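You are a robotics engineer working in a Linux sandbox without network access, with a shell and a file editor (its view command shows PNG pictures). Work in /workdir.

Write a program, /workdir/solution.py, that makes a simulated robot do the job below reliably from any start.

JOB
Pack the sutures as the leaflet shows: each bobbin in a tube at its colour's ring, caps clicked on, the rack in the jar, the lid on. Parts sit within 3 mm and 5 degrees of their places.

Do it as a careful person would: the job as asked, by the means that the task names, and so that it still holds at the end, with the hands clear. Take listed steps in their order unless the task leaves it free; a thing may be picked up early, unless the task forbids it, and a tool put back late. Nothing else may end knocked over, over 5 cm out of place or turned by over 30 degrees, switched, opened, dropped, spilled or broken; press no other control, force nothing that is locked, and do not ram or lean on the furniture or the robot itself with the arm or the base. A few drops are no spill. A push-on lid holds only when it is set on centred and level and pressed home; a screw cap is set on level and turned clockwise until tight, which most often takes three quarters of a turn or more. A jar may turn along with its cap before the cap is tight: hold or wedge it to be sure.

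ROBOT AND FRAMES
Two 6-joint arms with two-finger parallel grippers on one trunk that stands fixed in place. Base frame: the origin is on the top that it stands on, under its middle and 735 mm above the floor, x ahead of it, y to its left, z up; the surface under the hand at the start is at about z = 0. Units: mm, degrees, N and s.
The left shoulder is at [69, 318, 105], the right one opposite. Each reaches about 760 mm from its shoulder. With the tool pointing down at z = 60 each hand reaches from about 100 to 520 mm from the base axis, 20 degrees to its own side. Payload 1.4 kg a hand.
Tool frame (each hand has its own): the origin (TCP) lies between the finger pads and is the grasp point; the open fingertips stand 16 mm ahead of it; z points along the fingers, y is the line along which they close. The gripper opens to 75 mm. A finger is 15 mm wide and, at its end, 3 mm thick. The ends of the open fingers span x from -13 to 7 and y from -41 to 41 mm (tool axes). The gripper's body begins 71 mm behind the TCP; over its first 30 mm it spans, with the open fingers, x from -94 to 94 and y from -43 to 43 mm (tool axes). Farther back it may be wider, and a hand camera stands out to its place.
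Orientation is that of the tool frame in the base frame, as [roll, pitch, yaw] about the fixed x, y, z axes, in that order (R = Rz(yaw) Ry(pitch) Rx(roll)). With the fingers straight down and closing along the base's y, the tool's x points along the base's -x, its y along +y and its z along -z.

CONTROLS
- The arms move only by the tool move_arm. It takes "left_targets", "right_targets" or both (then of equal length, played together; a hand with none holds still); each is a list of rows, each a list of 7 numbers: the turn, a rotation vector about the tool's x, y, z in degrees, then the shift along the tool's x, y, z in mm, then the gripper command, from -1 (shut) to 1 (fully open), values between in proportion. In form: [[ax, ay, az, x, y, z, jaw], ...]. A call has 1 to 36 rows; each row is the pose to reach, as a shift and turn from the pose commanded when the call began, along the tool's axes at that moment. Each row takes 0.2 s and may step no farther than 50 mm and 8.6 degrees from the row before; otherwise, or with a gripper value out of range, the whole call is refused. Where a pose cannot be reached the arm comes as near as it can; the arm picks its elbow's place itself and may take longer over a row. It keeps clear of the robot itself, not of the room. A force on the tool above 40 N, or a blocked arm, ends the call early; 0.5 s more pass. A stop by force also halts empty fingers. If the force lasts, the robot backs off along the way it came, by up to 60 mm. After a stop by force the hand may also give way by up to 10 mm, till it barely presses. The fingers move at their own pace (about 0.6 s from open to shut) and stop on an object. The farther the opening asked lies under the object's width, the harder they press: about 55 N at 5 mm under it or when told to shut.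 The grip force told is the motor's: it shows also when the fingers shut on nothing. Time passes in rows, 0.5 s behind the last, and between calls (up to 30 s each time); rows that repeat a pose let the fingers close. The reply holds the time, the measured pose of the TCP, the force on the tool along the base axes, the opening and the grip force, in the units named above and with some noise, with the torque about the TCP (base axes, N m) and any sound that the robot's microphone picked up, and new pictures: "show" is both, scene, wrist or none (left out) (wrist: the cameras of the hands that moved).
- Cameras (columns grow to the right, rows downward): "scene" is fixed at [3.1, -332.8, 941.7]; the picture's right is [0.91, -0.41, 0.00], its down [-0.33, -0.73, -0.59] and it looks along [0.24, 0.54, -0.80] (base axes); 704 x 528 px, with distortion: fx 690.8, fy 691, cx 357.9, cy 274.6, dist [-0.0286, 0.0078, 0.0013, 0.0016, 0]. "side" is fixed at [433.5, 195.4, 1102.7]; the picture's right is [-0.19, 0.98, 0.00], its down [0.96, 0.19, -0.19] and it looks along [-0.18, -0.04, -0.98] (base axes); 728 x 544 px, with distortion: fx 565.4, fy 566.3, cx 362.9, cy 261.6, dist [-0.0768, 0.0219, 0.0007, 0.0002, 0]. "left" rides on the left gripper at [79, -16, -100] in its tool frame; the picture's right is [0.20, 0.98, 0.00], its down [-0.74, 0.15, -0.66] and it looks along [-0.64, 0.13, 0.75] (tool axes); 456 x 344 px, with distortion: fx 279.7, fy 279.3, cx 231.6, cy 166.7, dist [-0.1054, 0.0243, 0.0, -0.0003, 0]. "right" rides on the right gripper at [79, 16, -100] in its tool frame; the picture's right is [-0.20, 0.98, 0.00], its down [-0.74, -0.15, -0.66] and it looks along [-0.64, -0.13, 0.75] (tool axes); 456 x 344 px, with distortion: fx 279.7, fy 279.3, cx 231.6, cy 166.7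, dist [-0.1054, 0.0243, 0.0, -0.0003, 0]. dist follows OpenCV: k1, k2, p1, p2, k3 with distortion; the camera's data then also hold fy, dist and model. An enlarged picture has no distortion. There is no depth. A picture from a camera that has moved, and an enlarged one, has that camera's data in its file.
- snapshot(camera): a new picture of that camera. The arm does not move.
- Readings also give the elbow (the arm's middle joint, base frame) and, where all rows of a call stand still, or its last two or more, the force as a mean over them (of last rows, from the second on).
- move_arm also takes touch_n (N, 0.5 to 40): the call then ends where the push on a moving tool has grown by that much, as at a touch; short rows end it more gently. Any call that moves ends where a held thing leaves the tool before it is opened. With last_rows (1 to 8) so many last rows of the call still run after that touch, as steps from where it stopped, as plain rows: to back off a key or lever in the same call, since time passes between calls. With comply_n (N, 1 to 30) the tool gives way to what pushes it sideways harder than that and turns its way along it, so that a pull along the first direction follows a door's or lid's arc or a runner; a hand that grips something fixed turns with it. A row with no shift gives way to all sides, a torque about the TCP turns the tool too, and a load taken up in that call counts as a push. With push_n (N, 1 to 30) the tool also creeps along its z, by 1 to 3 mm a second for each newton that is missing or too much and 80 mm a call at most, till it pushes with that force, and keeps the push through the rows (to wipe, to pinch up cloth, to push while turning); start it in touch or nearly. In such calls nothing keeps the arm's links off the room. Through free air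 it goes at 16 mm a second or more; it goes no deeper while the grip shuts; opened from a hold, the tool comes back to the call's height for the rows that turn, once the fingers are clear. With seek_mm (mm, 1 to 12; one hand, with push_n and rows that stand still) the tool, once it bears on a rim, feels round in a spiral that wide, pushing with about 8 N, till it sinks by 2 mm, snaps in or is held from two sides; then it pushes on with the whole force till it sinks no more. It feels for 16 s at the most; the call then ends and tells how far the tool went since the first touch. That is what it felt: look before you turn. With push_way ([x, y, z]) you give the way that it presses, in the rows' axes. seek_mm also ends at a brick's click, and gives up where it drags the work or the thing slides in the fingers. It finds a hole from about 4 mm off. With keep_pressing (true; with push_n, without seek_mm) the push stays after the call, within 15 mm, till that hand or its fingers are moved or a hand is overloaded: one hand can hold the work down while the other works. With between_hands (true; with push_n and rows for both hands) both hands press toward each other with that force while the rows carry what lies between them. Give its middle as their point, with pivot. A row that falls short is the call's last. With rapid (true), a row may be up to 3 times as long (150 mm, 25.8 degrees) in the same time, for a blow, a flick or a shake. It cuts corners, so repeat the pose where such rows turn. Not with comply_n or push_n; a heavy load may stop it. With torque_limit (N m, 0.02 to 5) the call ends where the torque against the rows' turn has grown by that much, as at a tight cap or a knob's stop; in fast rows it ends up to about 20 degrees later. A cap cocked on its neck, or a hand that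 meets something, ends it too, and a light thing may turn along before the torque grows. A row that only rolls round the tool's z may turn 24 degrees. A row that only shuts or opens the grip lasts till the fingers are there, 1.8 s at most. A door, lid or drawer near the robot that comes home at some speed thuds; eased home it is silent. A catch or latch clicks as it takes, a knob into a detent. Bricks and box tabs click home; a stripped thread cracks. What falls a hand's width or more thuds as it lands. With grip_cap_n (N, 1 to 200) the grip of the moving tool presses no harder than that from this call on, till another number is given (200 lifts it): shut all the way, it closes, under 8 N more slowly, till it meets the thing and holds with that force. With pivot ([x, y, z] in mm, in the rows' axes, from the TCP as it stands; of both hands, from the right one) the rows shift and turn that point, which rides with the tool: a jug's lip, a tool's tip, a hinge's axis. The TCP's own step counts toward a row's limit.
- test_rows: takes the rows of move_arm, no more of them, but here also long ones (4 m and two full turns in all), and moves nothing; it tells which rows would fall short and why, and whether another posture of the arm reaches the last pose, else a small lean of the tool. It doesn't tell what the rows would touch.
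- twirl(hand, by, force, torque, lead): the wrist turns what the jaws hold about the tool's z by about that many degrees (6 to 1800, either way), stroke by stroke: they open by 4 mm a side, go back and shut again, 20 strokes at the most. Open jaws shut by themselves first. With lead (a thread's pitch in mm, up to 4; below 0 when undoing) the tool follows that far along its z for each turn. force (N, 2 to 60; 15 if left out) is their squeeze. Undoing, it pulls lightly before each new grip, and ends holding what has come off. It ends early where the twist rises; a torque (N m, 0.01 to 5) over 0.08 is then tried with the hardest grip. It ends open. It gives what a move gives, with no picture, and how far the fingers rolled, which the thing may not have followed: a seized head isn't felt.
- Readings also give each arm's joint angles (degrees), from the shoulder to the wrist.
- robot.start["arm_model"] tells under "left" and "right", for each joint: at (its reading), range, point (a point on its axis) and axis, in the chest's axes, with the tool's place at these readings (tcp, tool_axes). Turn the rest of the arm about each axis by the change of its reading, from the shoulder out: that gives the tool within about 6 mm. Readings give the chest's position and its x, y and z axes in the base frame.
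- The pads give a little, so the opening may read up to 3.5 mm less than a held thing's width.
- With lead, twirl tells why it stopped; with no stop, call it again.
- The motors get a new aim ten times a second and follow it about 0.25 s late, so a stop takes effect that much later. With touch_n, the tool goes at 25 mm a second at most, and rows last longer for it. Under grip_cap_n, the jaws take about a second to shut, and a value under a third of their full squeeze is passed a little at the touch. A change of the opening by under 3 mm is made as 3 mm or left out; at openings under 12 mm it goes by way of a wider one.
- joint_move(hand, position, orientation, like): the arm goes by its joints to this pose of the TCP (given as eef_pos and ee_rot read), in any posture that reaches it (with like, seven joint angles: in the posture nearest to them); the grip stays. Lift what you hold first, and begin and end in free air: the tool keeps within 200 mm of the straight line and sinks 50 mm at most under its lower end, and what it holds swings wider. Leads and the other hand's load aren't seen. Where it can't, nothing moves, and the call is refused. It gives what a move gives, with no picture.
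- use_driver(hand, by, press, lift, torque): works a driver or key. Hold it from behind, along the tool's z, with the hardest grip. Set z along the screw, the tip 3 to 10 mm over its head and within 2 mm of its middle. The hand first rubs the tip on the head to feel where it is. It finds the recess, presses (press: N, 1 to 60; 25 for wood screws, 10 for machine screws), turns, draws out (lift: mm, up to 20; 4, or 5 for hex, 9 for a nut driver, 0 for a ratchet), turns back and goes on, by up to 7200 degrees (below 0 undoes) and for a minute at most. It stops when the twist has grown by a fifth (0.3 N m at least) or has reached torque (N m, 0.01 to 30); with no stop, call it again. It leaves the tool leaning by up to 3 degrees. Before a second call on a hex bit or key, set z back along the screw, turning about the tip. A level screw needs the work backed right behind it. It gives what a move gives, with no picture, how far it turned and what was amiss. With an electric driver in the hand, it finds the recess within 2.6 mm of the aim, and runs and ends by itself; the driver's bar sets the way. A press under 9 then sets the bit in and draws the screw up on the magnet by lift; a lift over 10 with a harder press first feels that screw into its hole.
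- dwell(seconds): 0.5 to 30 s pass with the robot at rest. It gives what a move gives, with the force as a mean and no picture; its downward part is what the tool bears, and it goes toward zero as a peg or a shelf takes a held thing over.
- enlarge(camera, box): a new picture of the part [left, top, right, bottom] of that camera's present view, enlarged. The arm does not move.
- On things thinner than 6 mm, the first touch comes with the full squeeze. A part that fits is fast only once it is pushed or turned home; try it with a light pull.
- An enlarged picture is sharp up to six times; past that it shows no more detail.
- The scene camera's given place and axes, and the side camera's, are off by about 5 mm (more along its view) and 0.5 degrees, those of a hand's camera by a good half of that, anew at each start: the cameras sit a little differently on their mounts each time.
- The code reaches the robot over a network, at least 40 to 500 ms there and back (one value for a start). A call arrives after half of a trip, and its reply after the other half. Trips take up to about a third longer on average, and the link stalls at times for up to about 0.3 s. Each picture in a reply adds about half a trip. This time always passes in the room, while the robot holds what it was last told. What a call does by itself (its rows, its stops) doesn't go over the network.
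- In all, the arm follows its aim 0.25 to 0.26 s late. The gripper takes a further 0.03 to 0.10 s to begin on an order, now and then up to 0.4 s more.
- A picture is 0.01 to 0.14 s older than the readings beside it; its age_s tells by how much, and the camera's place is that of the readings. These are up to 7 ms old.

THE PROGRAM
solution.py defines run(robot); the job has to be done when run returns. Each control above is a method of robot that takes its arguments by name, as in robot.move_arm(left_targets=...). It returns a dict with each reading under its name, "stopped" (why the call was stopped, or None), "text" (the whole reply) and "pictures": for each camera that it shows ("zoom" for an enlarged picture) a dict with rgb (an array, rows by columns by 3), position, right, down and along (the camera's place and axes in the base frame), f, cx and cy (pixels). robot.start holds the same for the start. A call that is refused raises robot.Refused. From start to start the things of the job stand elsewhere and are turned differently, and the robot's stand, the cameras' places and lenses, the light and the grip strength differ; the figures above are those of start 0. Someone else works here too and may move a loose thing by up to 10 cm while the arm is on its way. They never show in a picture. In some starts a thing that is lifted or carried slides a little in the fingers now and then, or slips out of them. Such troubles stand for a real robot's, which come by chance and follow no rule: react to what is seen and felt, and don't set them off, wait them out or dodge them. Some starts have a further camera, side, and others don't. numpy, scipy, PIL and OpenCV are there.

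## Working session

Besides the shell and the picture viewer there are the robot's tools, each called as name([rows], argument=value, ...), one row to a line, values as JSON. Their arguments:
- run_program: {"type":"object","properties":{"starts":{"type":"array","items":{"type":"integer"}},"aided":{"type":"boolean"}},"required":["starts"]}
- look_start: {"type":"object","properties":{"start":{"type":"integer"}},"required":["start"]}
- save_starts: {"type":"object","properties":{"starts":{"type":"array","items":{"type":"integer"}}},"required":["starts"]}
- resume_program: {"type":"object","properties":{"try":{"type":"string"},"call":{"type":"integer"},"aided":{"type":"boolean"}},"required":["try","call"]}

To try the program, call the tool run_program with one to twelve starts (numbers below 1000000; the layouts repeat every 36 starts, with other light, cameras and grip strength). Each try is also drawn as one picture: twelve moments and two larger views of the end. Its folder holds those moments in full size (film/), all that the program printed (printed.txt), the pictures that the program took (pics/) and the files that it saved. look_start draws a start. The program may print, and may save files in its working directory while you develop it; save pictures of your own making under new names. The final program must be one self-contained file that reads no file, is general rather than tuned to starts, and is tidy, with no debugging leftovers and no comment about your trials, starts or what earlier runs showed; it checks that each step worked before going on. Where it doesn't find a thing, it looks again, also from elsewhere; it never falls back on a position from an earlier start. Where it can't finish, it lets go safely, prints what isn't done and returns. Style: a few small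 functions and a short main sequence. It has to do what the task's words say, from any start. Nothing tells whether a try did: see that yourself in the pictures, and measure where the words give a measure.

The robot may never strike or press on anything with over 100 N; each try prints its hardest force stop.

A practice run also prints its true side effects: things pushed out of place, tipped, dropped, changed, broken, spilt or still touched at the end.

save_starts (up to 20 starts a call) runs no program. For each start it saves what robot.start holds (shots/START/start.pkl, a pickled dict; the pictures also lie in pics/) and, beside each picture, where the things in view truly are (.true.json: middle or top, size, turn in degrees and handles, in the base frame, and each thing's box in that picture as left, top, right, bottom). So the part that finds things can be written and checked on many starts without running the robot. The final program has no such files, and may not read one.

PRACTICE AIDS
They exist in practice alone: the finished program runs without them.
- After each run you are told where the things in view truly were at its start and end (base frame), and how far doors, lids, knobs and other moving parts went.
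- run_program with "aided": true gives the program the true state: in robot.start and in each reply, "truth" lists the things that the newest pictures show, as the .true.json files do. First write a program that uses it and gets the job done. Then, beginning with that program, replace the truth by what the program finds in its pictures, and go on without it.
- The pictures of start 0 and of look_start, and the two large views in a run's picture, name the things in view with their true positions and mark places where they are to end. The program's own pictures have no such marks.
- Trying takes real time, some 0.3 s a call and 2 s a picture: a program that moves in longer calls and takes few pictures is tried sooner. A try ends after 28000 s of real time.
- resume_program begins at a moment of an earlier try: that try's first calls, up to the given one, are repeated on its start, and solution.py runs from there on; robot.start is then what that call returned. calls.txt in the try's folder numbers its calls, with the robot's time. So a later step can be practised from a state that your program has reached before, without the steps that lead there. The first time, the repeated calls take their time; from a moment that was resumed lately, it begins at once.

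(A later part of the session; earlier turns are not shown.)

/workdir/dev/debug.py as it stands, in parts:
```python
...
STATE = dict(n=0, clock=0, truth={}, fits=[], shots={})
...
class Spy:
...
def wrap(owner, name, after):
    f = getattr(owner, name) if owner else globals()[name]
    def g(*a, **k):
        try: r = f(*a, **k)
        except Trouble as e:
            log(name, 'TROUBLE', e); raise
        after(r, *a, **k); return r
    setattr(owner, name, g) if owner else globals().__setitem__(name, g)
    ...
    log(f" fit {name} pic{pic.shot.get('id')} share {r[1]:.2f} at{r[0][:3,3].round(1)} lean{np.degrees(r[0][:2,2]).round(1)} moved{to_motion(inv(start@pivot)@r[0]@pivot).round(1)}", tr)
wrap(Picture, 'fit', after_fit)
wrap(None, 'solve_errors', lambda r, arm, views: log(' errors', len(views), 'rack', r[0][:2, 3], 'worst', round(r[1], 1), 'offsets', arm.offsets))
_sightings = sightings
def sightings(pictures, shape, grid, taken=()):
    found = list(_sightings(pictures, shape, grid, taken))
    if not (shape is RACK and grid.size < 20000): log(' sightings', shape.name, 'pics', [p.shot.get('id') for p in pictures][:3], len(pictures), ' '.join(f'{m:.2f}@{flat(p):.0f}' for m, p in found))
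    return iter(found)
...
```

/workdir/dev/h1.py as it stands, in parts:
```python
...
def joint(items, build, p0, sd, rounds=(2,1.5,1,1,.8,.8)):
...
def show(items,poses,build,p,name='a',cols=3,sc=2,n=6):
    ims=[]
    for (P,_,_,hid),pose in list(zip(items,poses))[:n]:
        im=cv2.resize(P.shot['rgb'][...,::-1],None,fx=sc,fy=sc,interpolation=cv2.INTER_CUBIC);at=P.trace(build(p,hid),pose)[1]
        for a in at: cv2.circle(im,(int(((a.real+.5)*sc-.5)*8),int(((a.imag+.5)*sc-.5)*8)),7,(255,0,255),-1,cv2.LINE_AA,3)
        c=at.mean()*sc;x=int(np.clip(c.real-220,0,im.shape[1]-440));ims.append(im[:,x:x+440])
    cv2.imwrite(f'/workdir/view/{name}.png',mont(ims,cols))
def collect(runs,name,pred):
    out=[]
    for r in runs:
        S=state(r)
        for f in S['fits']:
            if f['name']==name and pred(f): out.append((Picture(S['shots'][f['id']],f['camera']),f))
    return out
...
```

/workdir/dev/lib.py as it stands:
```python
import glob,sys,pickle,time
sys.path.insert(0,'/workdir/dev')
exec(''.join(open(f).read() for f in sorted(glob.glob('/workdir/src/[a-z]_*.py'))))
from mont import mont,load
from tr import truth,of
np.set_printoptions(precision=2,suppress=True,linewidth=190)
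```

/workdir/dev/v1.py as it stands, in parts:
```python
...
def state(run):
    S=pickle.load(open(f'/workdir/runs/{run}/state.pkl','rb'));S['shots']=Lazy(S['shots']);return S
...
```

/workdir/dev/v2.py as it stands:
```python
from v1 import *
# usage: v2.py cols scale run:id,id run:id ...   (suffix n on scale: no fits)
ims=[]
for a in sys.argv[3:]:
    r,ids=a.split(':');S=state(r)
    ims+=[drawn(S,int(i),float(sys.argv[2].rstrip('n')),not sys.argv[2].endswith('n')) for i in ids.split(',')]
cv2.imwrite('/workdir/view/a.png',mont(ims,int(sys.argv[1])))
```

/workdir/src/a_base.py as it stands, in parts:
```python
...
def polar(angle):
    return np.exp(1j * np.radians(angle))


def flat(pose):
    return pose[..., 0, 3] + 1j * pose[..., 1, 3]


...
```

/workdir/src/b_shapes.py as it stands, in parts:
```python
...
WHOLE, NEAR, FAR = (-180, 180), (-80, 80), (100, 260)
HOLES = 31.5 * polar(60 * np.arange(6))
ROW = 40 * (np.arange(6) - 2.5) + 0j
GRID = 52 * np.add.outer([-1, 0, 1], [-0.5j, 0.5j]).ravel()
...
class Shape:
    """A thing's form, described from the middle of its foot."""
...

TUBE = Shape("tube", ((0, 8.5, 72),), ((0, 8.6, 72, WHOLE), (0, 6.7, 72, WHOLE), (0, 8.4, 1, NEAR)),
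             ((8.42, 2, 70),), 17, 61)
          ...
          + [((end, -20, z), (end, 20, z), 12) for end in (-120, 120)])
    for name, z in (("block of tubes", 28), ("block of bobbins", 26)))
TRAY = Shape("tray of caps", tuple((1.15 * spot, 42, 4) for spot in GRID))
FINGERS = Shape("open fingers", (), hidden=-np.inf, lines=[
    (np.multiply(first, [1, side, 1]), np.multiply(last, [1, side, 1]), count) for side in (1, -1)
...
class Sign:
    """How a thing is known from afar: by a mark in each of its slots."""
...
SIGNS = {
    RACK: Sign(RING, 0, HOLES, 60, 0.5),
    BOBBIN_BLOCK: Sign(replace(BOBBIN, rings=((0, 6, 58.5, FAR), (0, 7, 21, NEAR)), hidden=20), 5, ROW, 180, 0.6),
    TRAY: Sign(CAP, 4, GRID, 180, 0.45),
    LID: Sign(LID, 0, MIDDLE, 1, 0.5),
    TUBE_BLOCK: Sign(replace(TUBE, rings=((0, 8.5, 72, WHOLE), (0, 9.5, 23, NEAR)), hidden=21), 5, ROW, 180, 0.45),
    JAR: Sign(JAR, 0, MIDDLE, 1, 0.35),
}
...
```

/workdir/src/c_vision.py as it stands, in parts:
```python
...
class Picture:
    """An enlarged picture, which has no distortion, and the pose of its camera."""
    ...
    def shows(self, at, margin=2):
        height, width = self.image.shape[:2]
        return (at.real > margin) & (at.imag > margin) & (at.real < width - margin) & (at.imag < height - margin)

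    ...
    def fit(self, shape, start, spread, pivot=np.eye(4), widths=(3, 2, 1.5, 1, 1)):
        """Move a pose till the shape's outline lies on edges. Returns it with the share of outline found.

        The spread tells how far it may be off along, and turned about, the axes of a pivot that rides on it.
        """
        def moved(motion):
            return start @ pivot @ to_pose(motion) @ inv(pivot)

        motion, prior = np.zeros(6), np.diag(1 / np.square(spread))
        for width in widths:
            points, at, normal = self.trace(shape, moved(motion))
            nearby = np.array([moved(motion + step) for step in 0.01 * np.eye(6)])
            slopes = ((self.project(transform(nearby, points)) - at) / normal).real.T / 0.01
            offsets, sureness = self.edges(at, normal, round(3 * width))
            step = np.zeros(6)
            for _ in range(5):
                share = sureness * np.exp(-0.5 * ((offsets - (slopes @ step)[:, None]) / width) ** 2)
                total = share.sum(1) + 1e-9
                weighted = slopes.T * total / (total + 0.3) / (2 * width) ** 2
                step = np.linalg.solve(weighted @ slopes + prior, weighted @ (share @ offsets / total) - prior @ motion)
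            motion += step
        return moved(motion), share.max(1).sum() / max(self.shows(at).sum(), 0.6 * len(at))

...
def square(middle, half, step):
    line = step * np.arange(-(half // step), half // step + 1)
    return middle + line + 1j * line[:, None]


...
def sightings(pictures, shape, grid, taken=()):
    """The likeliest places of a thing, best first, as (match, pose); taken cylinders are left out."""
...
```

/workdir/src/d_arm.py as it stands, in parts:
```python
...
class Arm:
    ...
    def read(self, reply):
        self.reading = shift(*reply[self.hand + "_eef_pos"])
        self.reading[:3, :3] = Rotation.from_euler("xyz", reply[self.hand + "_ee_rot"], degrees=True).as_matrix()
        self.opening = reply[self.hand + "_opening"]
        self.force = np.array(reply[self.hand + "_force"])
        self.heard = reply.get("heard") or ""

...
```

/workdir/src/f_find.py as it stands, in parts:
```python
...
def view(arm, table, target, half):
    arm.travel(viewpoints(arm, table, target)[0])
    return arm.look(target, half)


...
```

View /workdir/view/a.png

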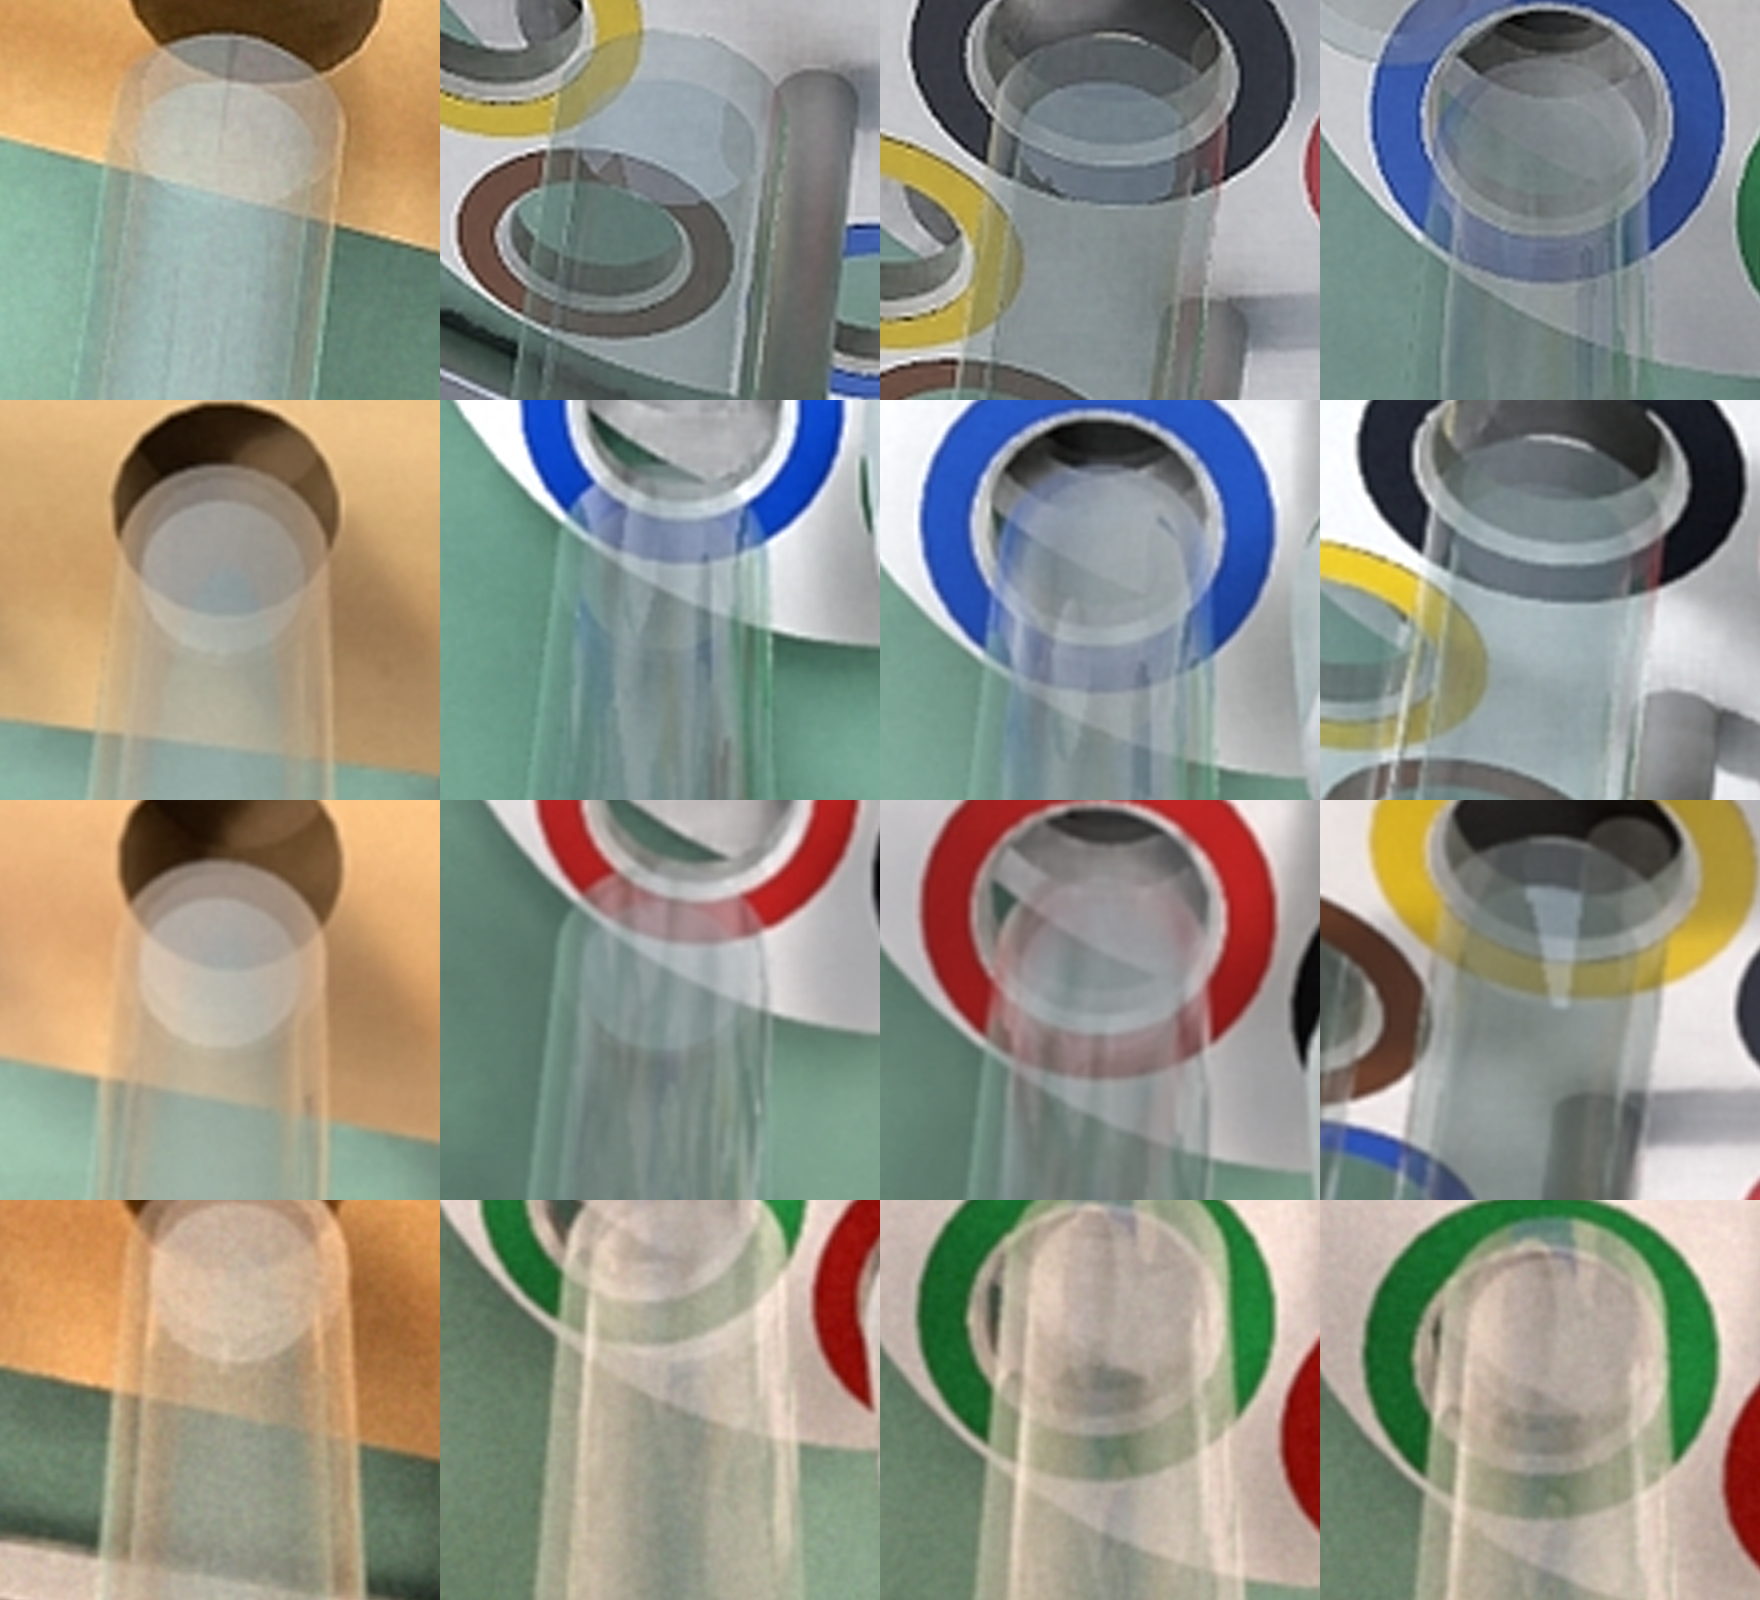

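```bash
cd /workdir/dev && cat > h3.py <<'EOF'
from h1 import *
R=['013_start0','013_start2','013_start5']
def save(n): 
    import shutil;shutil.copy('/workdir/view/a.png',f'/workdir/view/{n}.png')
its=collect(R,'tube',lambda f:33<f['pose'][2,3]<41 and f['share']>.6 and f['hidden']==0)
items=[(P,f['pose'],np.array([1,1,.7,.3,.3,.01]),0) for P,f in its]
build=lambda p,h:Shape('b',(),((0,p[0],72,WHOLE),(0,p[1],72,WHOLE),(0,p[2],p[3],NEAR),(0,p[4],p[5],WHOLE)),((p[2],3,68),(p[4],6,68)))
p,poses=joint(items,build,[6.7,8.6,8.42,1,6.7,3],[.02,.02,.1,1,.3,1],(3,2,2,1.5,1,1,1));show(items,poses,build,p,cols=4,n=4);save('b1')
its=collect(R,'bobbin',lambda f:33<f['pose'][2,3]<41 and f['share']>.6 and f['hidden']==0)
items=[(P,f['pose'],np.array([1,1,.7,.3,.3,.01]),0) for P,f in its]
build=lambda p,h:Shape('b',(),((0,p[0],60,WHOLE),(0,p[1],p[2],WHOLE),(0,p[1],p[4],NEAR)),((p[1],2,7),(p[3],11,46),(p[1],53,57)))
p,poses=joint(items,build,[4.6,6.05,58.45,5.7,1.55],[.1,.1,.3,.1,.5],(2,2,1.5,1,1,1));show(items,poses,build,p,cols=4,n=4);save('b2')
its=collect(R,'rack',lambda f:f['camera'][2,3]>0 and f['share']>.8)[::4]
items=[(P,f['pose'],np.array([.05,.05,.05,.03,.03,.03]),0) for P,f in its]
build=lambda p,h:Shape('b',(),((0,p[0],p[1],WHOLE),(0,p[2],p[3],WHOLE),(0,p[2],p[4],NEAR),(0,p[6],40,WHOLE)),((p[2],103,114),(p[5],45,80)))
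p,poses=joint(items,build,[6,118,8,116,101,4,47],[.5,.5,.3,1,2,.3,.5],(4,3,2,2,1.5,1,1,1));show(items,poses,build,p,cols=4,n=4)
cv2.imwrite('/workdir/view/a.png',cv2.resize(np.vstack([cv2.imread('/workdir/view/%s.png'%n) for n in ('b1','b2','a')]),None,fx=.85,fy=.85,interpolation=cv2.INTER_AREA))
EOF
python h3.py | grep -A0 dims
```

```text
dims [6.7  8.6  8.39 0.99 6.6  3.55] +- [0.02 0.02 0.02 0.16 0.02 0.15]
--
dims [ 4.59  5.96 58.49  5.67  1.01] +- [0.03 0.03 0.05 0.02 0.15]
--
dims [  6.05 117.98   7.98 115.82  99.67   3.93  47.05] +- [0.05 0.07 0.03 0.07 0.11 0.03 0.03]
```

View /workdir/view/a.png

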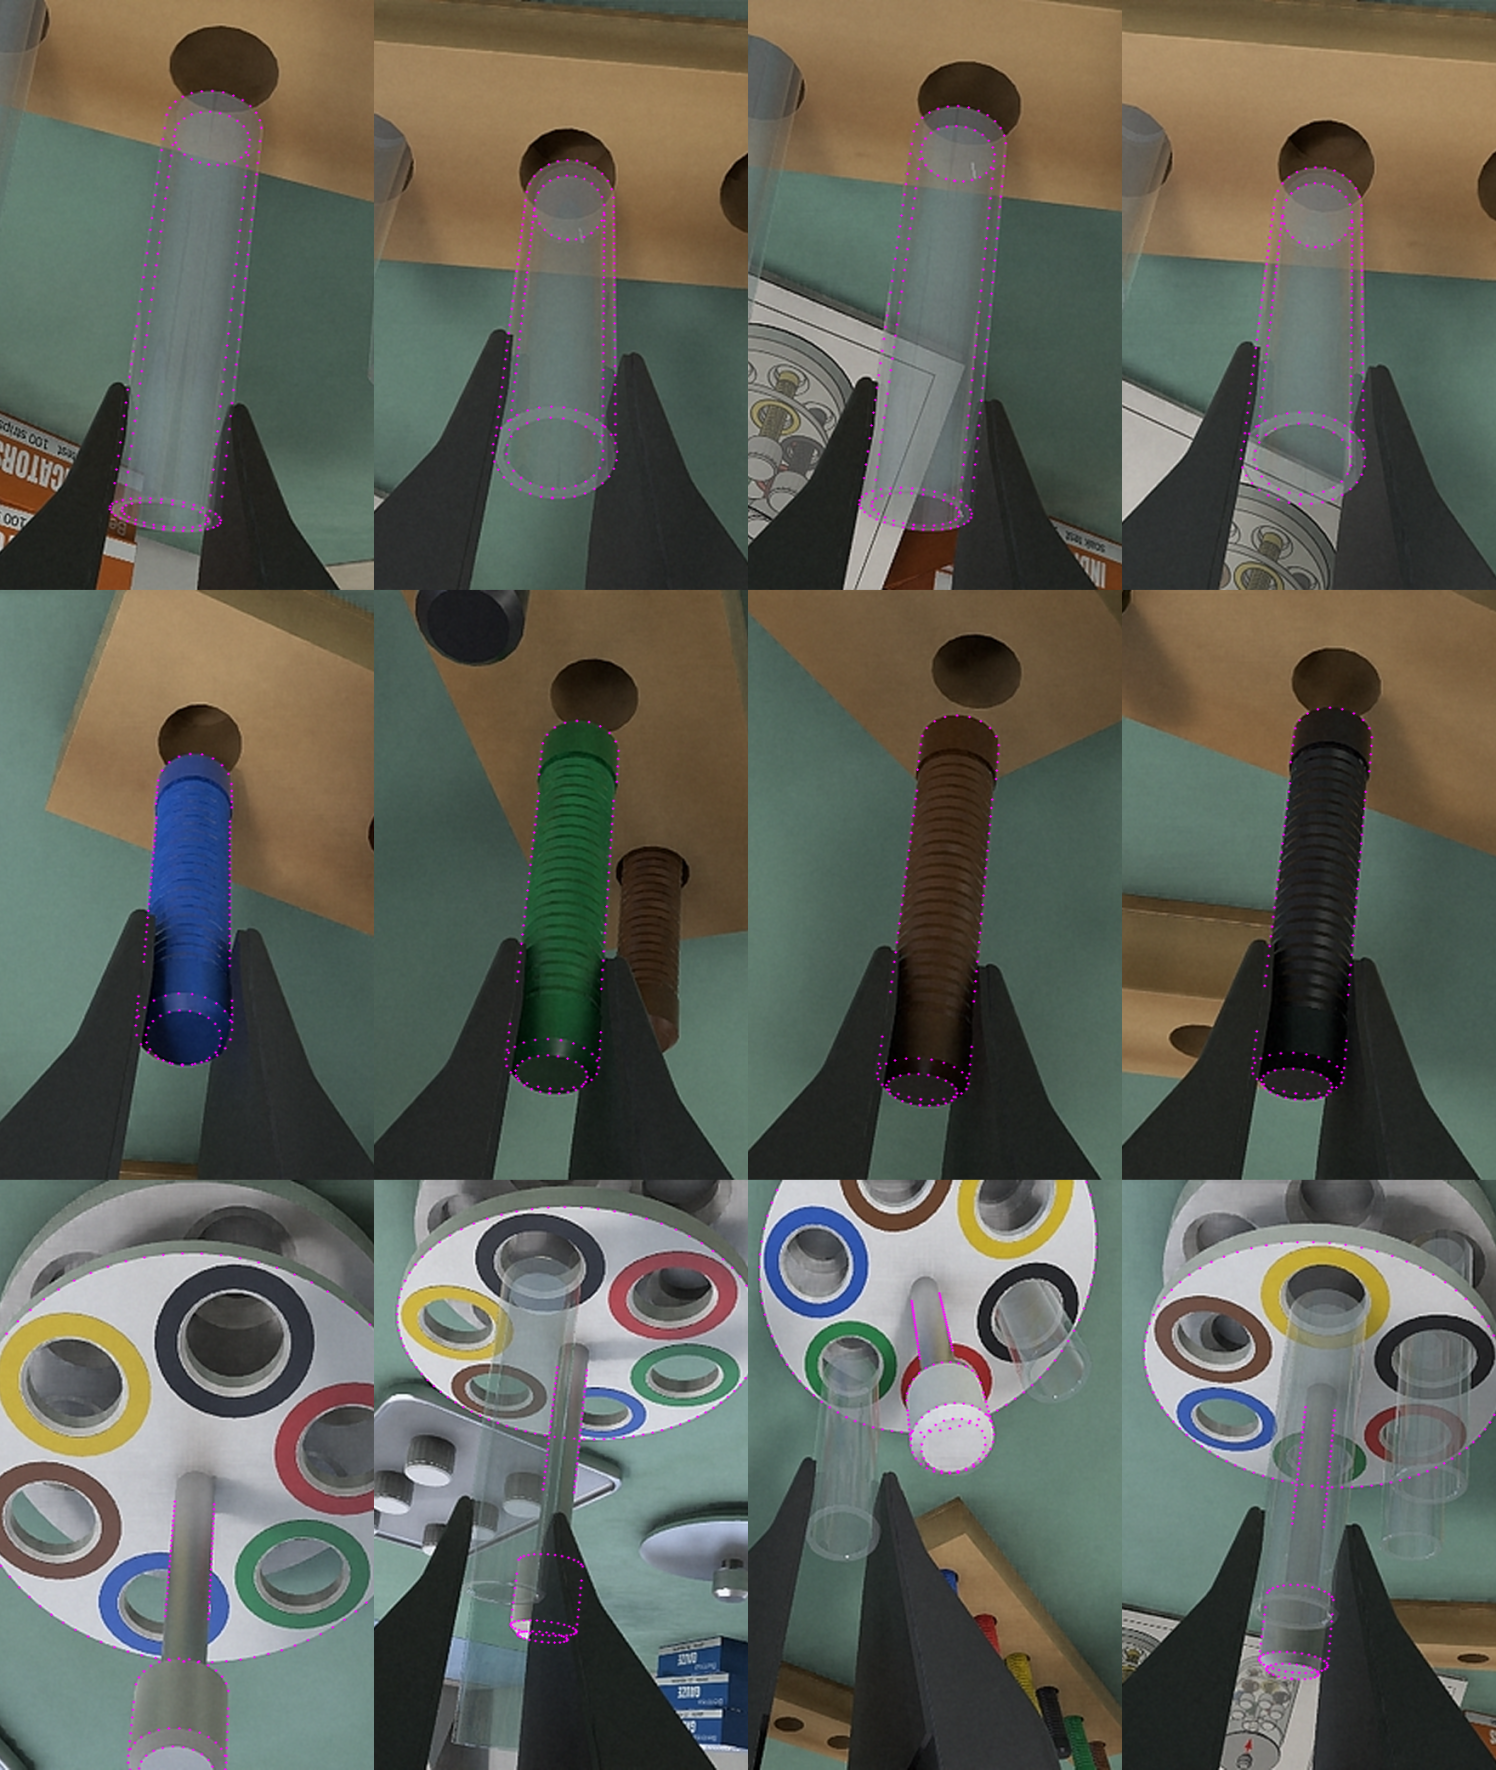

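```bash
cd /workdir && grep -c "'heard'" runs/013_start2/log.txt; grep "'heard'" runs/013_start*/log.txt | sed 's/.*heard/heard/' | sort | uniq -c; grep -B14 -A8 "PRESS 9 60.05" runs/013_start2/log.txt | cut -c1-180; grep -B10 -A8 "PRESS 9 59.4" runs/013_start2/log.txt | cut -c1-180; grep "errors 8" runs/013*/log.txt | cut -c1-150; grep -A8 "COLOURS" runs/013_start5/log.txt | grep -A7 "^.*\[\[0\|^.*\[\[1\.\|COLOURS" | cut -c1-200 | head -20
```

```text
4
     13 heard': 'snap'}
[540  944.7]  fit cap pic540 share 0.77 at[315.2 100.2  79.3] lean[-0.3 -0.1] moved[ 0.1  0.  -0.1 -0.1  0.   0. ] 
[541  944.7]  fit rack pic541 share 0.45 at[281.9 101.5   0.1] lean[-0.1 -0. ] moved[ 0.4  0.3 -0.1  0.  -0.   0. ] TRUTH-fit[ 1.3  0.5 -0.1] tilt 0
[541  944.7] OFF 2.62 height 3.34
[542  947.0]    l  2rows last[ 0.98  0.99  0.03 -1.  ] pos[309.4  91.4 104.5] F[ 1.3 -1.7  0.9] open 21.3 gf 39.9  
[543  947.0]  fit cap pic543 share 0.76 at[313.9 102.3  79.1] lean[-0.2 -0.3] moved[ 0.  -0.  -0.  -0.1  0.   0. ] 
[544  947.0]  fit rack pic544 share 0.45 at[282.  101.7   0. ] lean[-0.1 -0. ] moved[ 0.1  0.2 -0.1 -0.   0.   0.1] TRUTH-fit[ 1.1  0.3 -0. ] tilt 0
[544  947.0] OFF 0.39 height 3.22
[545  950.2]    l  6rows last[ 1.52  0.22  8.4  -1.  ] pos[309.8  91.7  97.1] F[-1.1  0.9 -0.2] open 21.3 gf 40.0  
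[545  950.2] ENTER -3.96 [-1.1  0.9 -0.2]
[546  952.2]    l  6rows last[ 1.67 -0.19  9.15 -1.  ] pos[309.3  92.5  90.1] F[ 0.8 -0.7  8.4] open 21.3 gf 39.9  
[546  952.2] PRESS 4 61.07 [ 0.8 -0.7  8.4] 
[547  953.8]    l  3rows last[ 0.5  -0.02  2.96 -1.  ] pos[308.8  93.3  89.5] F[ 1.6 -0.8 13.1] open 21.3 gf 39.6  
[547  953.8] PRESS 7 60.45 [ 1.6 -0.8 13.1] 
[548  955.0]    l  2rows last[ 0.33 -0.02  1.97 -1.  ] pos[308.9  93.3  89.1] F[-0.1 -0.4 15.6] open 21.3 gf 39.9  
[548  955.0] PRESS 9 60.05 [-0.1 -0.4 15.6] 
[549  956.3]    l  2rows last[-1.5   0.07 -8.87 -1.  ] pos[309.8  91.3  91.9] F[-1.6  2.5 -0.6] open 21.3 gf 39.8  
[550  957.9]    l  1rows last[ 0.   -0.    0.   -0.28] pos[310.7  91.2  92. ] F[0.7 0.3 0. ] open 27.3 gf 0.1  
[551  959.8]    l  5rows last[ -5.62   0.55 -27.92  -0.28] pos[311.8  91.6 118.8] F[ 0.   0.7 -1.5] open 27.3 gf 0.0  
[552  959.8]  fit cap pic552 share 0.79 at[313.6 102.1  65.9] lean[ 0.4 -0.2] moved[-0.1 -0.   0.   0.   0.2 -0. ] 
[552  959.8] SEATED cap [ 0.1  -0.25 62.    0.01  0.17 -0.  ]
[552  959.8] COSTS [2.77]
[552  959.8] MOVE left cap cost 2.77 tilt 10 turn 40 release 62
[553  964.4]    l 16rows last[ -96.12 -227.79   76.87   -0.03] pos[ 259.7 -154.6   62.7] F[ 2.1 -4.9  1.6] open 36.0 gf 0.1  
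[452  823.3] OFF 0.19 height 4.06
[453  826.4]    l  6rows last[ 4.97 -0.02  6.93 -1.  ] pos[253.9 123.3 102.7] F[ 0.3 -0.4  0.3] open 21.3 gf 40.2  
[453  826.4] ENTER -4.25 [ 0.3 -0.4  0.3]
[454  828.5]    l  6rows last[ 5.28  0.03  7.56 -1.  ] pos[255.2 122.4  96.4] F[-2.8  1.5 11.1] open 21.3 gf 40.0  
[454  828.5] PRESS 4 61.33 [-2.8  1.5 11.1] 
[455  830.0] TRUTH MOVED tube rack [280.0, 105.0, 59.0] -> [283.0, 102.0, 59.0] yaw -29.0 -29.0 tilt 0
[455  830.0] TRUTH MOVED tube cap [293.0, 132.0, 74.0] -> [298.0, 129.0, 73.0] yaw 85.0 84.0 tilt 0
[455  830.0]    l  3rows last[ 1.69  0.03  2.48 -1.  ] pos[257.3 119.6  96. ] F[-3.2  2.5 13.5] open 21.3 gf 39.8  
[455  830.0] PRESS 7 60.74 [-3.2  2.5 13.5] 
[456  831.2]    l  2rows last[ 1.13  0.02  1.65 -1.  ] pos[256.7 119.1  94.7] F[-3.3  3.4 14.7] open 21.3 gf 40.1  {'heard': 'snap'}
[456  831.2] PRESS 9 59.4 [-3.3  3.4 14.7] snap
[457  832.5]    l  2rows last[-5.07 -0.1  -7.43 -1.  ] pos[255.4 120.3  98.2] F[-0.8  1.7 -1.3] open 21.3 gf 39.8  
[458  834.1]    l  1rows last[ 0.    0.    0.   -0.28] pos[255.7 120.7  98.3] F[ 0.3 -1.4  0.7] open 27.3 gf 0.0  
[459  836.0]    l  5rows last[-16.18  -0.04 -22.94  -0.28] pos[254.6 122.8 124.7] F[-0.3  0.  -1.1] open 27.3 gf 0.0  
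[460  836.0]  fit cap pic460 share 0.65 at[265.  128.7  65.9] lean[ 0.1 -0.1] moved[-0.3  0.2  0.1  0.   0.1 -0. ] 
[460  836.0] SEATED cap [ 2.31 -2.62 62.11  0.    0.14 -0.  ]
[460  836.0] COSTS [1.14 1.18 1.29 1.59]
[460  836.0] MOVE left cap cost 1.59 tilt 5 turn -90 release 62
[461  840.7]    l 16rows last[ -74.53 -102.54  137.65   -0.03] pos[304.5 -43.3  53.8] F[ 1.8 -3.1 -0.2] open 36.0 gf 0.0  
runs/013_start0/log.txt:[ 26   69.7]  errors 8 rack [222.83 215.73] worst 2.0 offsets [-0.07  0.41 -0.53  3.25 -1.93 -1.27]
runs/013_start0/log.txt:[112  317.8]  errors 8 rack [221.45 220.98] worst 3.9 offsets [ 0.05  0.79  0.44  2.24 -0.72  1.59]
runs/013_start2/log.txt:[ 25   71.8]  errors 8 rack [279.1  103.28] worst 1.9 offsets [-0.02  0.35 -0.07  4.23  0.88  2.55]
runs/013_start2/log.txt:[107  330.6]  errors 8 rack [284.67 107.36] worst 2.2 offsets [-0.    0.36 -0.27  3.21  2.25 -0.52]
runs/013_start3/log.txt:[ 26   70.7]  errors 8 rack [277.71 178.39] worst 4.1 offsets [ 0.01  0.76 -0.57 -2.1  -0.92  4.53]
runs/013_start3/log.txt:[108  305.5]  errors 8 rack [277.02 186.3 ] worst 2.8 offsets [ 0.03  0.69 -0.03 -2.62  1.17  0.04]
runs/013_start5/log.txt:[ 25   64.6]  errors 8 rack [292.41 123.89] worst 3.0 offsets [-0.06  0.15 -0.18  4.55 -2.29  3.66]
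runs/013_start5/log.txt:[109  310.4]  errors 8 rack [287.39 127.48] worst 2.0 offsets [ 0.03  0.66  0.4   3.24 -0.6  -1.21]
[ 89  263.4] COLOURS 89 [[99.0, 114.0, 148.0], [143.0, 88.0, 89.0], [152.0, 141.0, 74.0], [66.0, 65.0, 65.0], [72.0, 112.0, 85.0], [88.0, 73.0, 61.0]]
[ 90  267.1]    l 13rows last[  37.59 -198.29  -16.91    1.  ] pos[229.9 160.4 205. ] F[ 1.  -0.6  0.7] open 75.0 gf 0.0  
[ 91  267.1]  fit rack pic91 share 0.94 at[292.5 124.2   0.3] lean[-0.1  0.1] moved[ 0.1  0.3  0.3 -0.1 -0.1  0.1] TRUTH-fit[-4.4  1.8 -0.3] tilt 0
[ 91  267.1] COLOURS 91 [[152.0, 100.0, 105.0], [92.0, 93.0, 98.0], [160.0, 148.0, 89.0], [121.0, 102.0, 93.0], [92.0, 113.0, 152.0], [98.0, 134.0, 112.0]]
[ 91  267.1] [[0.76 0.8  0.85 0.78 0.35 0.58]
 [0.16 0.69 0.41 0.44 0.79 0.68]
 [0.65 1.01 0.25 0.78 1.07 0.81]
 [0.73 0.27 0.96 0.46 0.74 0.61]
 [0.65 0.35 0.68 0.42 0.49 0.16]
 [0.52 0.26 0.74 0.27 0.74 0.54]]
[ 92  269.5]    l  7rows last[59.09  0.78  8.83  1.  ] pos[192.4 200.  180.2] F[-0.9 -1.1 -1.2] open 75.0 gf 0.1  
[ 93  274.0]    l 19rows last[181.63 165.25 -49.28   1.  ] pos[144.2 444.  183.9] F[0.4 1.  1.3] open 75.0 gf 0.1  
```

```bash
cd /workdir
python - <<'EOF'
p='/workdir/src/b_shapes.py';s=open(p).read()
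a=s.index('TUBE = Shape("tube"');b=s.index('FINGERS = Shape(')
s=s[:a]+'''def rings_at(spots, rings):
    return tuple((spot, *ring[1:]) for spot in spots for ring in rings)


def block(name, top, bore):
    return Shape(name, tuple((spot, 31, top) for spot in ROW), rings_at(ROW, [(0, bore, top, WHOLE)]), hides=top,
                 lines=[((-118, side, top), (118, side, top), 60) for side in (-22.5, 22.5)]
                 + [((end, -20, top), (end, 20, top), 12) for end in (-120, 120)])


TUBE = Shape("tube", ((0, 8.5, 72),),
             ((0, 8.6, 72, WHOLE), (0, 6.7, 72, WHOLE), (0, 8.4, 1, NEAR), (0, 6.6, 3.5, WHOLE)),
             ((8.4, 3, 70), (6.6, 6, 66)), 17, 61)
BOBBIN = Shape("bobbin", ((0, 6, 60),), ((0, 4.6, 60, WHOLE), (0, 6, 58.5, WHOLE), (0, 6, 1.2, NEAR)),
               ((6, 2, 7), (5.67, 11, 48), (6, 52, 57)), 12, 50)
CAP = Shape("cap", ((0, 11.2, 16),), ((0, 10.3, 16, WHOLE), (0, 11.25, 14.85, WHOLE), (0, 11.2, 0, NEAR)),
            ((11.2, 1, 12),), 22.4, 11.5)
RING = Shape("ring", (), ((0, 14.55, 40, WHOLE), (0, 10.4, 40, WHOLE)), hides=40)
KNOB = ((0, 6, 118, WHOLE), (0, 8, 115.9, WHOLE), (0, 8, 100, NEAR))
RACK = Shape("rack", ((0, 47, 40), (0, 8, 118)), rings_at(HOLES, RING.rings) + KNOB + ((0, 47, 40, WHOLE),),
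             ((8, 102, 115), (3.95, 45, 90)), 16, 109)
FULL_RACK = replace(RACK, name="full rack", walls=((8, 102, 115), (3.95, 80, 96)),
                    rings=rings_at(HOLES, [(0, 10.3, 82, WHOLE), (0, 14.55, 40, NEAR)]) + 2 * KNOB + ((0, 47, 40, NEAR),))
LID = Shape("lid", ((0, 55, 11), (0, 11, 38)), ((0, 55, 11, WHOLE), (0, 8, 38, WHOLE)), ((11, 23, 34),), 22, 28)
JAR = Shape("jar", tuple((54 * polar(angle), 4, 134) for angle in range(0, 360, 8)),
            ((0, 53.3, 134, WHOLE), (0, 50.7, 134, WHOLE), (0, 50.7, 3.5, WHOLE)),
            ((53.3, 10, 125), (50.7, 10, 125)), 2.6, 124)
TUBE_BLOCK, BOBBIN_BLOCK = block("block of tubes", 28, 9.6), block("block of bobbins", 26, 7.1)
TRAY = Shape("tray of caps", tuple((1.15 * spot, 42, 4) for spot in GRID))
SPOT = Shape("spot", ())
'''+s[b:]
s=s.replace('''    TUBE_BLOCK: Sign(replace(TUBE, rings=((0, 8.5, 72, WHOLE), (0, 9.5, 23, NEAR)), hidden=21), 5, ROW, 180, 0.45),
''','''    TUBE_BLOCK: Sign(replace(TUBE, rings=((0, 8.5, 72, WHOLE), (0, 9.6, 23, WHOLE)), walls=((8.4, 35, 70),)), 5, ROW, 180, 0.45),
''')
s=s.replace('''    LID: Sign(''','''    FULL_RACK: Sign(replace(CAP, rings=CAP.rings[1:2], walls=()), 66, HOLES, 60, 0.45),
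    LID: Sign(''')
open(p,'w').write(s)

p='/workdir/src/c_vision.py';s=open(p).read()
s=s.replace("max(self.shows(at).sum(), 0.6 * len(at))","max(self.shows(at).sum(), 0.3 * len(at))")
open(p,'w').write(s)
EOF
cd dev; cat > t1.py <<'EOF'
from v1 import *
# tube block detection on the recorded sweeps, for several marks
marks={'old':replace(TUBE, rings=((0, 8.5, 72, WHOLE), (0, 9.5, 23, NEAR)),walls=((8.42,2,70),), hidden=21),
 'new':SIGNS[TUBE_BLOCK].mark,'hole':replace(TUBE,rings=((0,9.6,23,WHOLE),),walls=()),
 'hole2':replace(TUBE,rings=((0,9.6,23,WHOLE),(0,9.6,23,WHOLE),(0,7.7,72,WHOLE)),walls=((8.4,35,70),))}
for r in sys.argv[1:]:
    S=state(r);f=[f for f in S['fits'] if f['name']=='rack'][7]
    blk=[g for g in S['fits'] if g['name']=='block of tubes'][0]
    # cameras: rebuild from a later fit's relation is not possible; use stored ones
    pics=[Picture(S['shots'][i],c) for i,c in S['cams'].items() if f['id']<i<72]
    for n,m in marks.items():
        SIGNS[TUBE_BLOCK]=replace(SIGNS[TUBE_BLOCK],mark=m)
        print(r,n,np.round(flat(blk['pose'])),' '.join(f'{m:.2f}@{flat(p):.0f}' for m,p in sightings(pics,TUBE_BLOCK,square(400+250j,400,1.5))))
EOF
python - <<'EOF'
p='/workdir/dev/debug.py';s=open(p).read()
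s=s.replace("wrap(Picture, 'fit', after_fit)","wrap(Picture, 'fit', after_fit)\nwrap(Picture, '__init__', lambda r, pic, shot, camera: STATE.setdefault('cams', {}).__setitem__(shot.get('id'), camera))")
open(p,'w').write(s)
EOF
```

```text
(no output)
```

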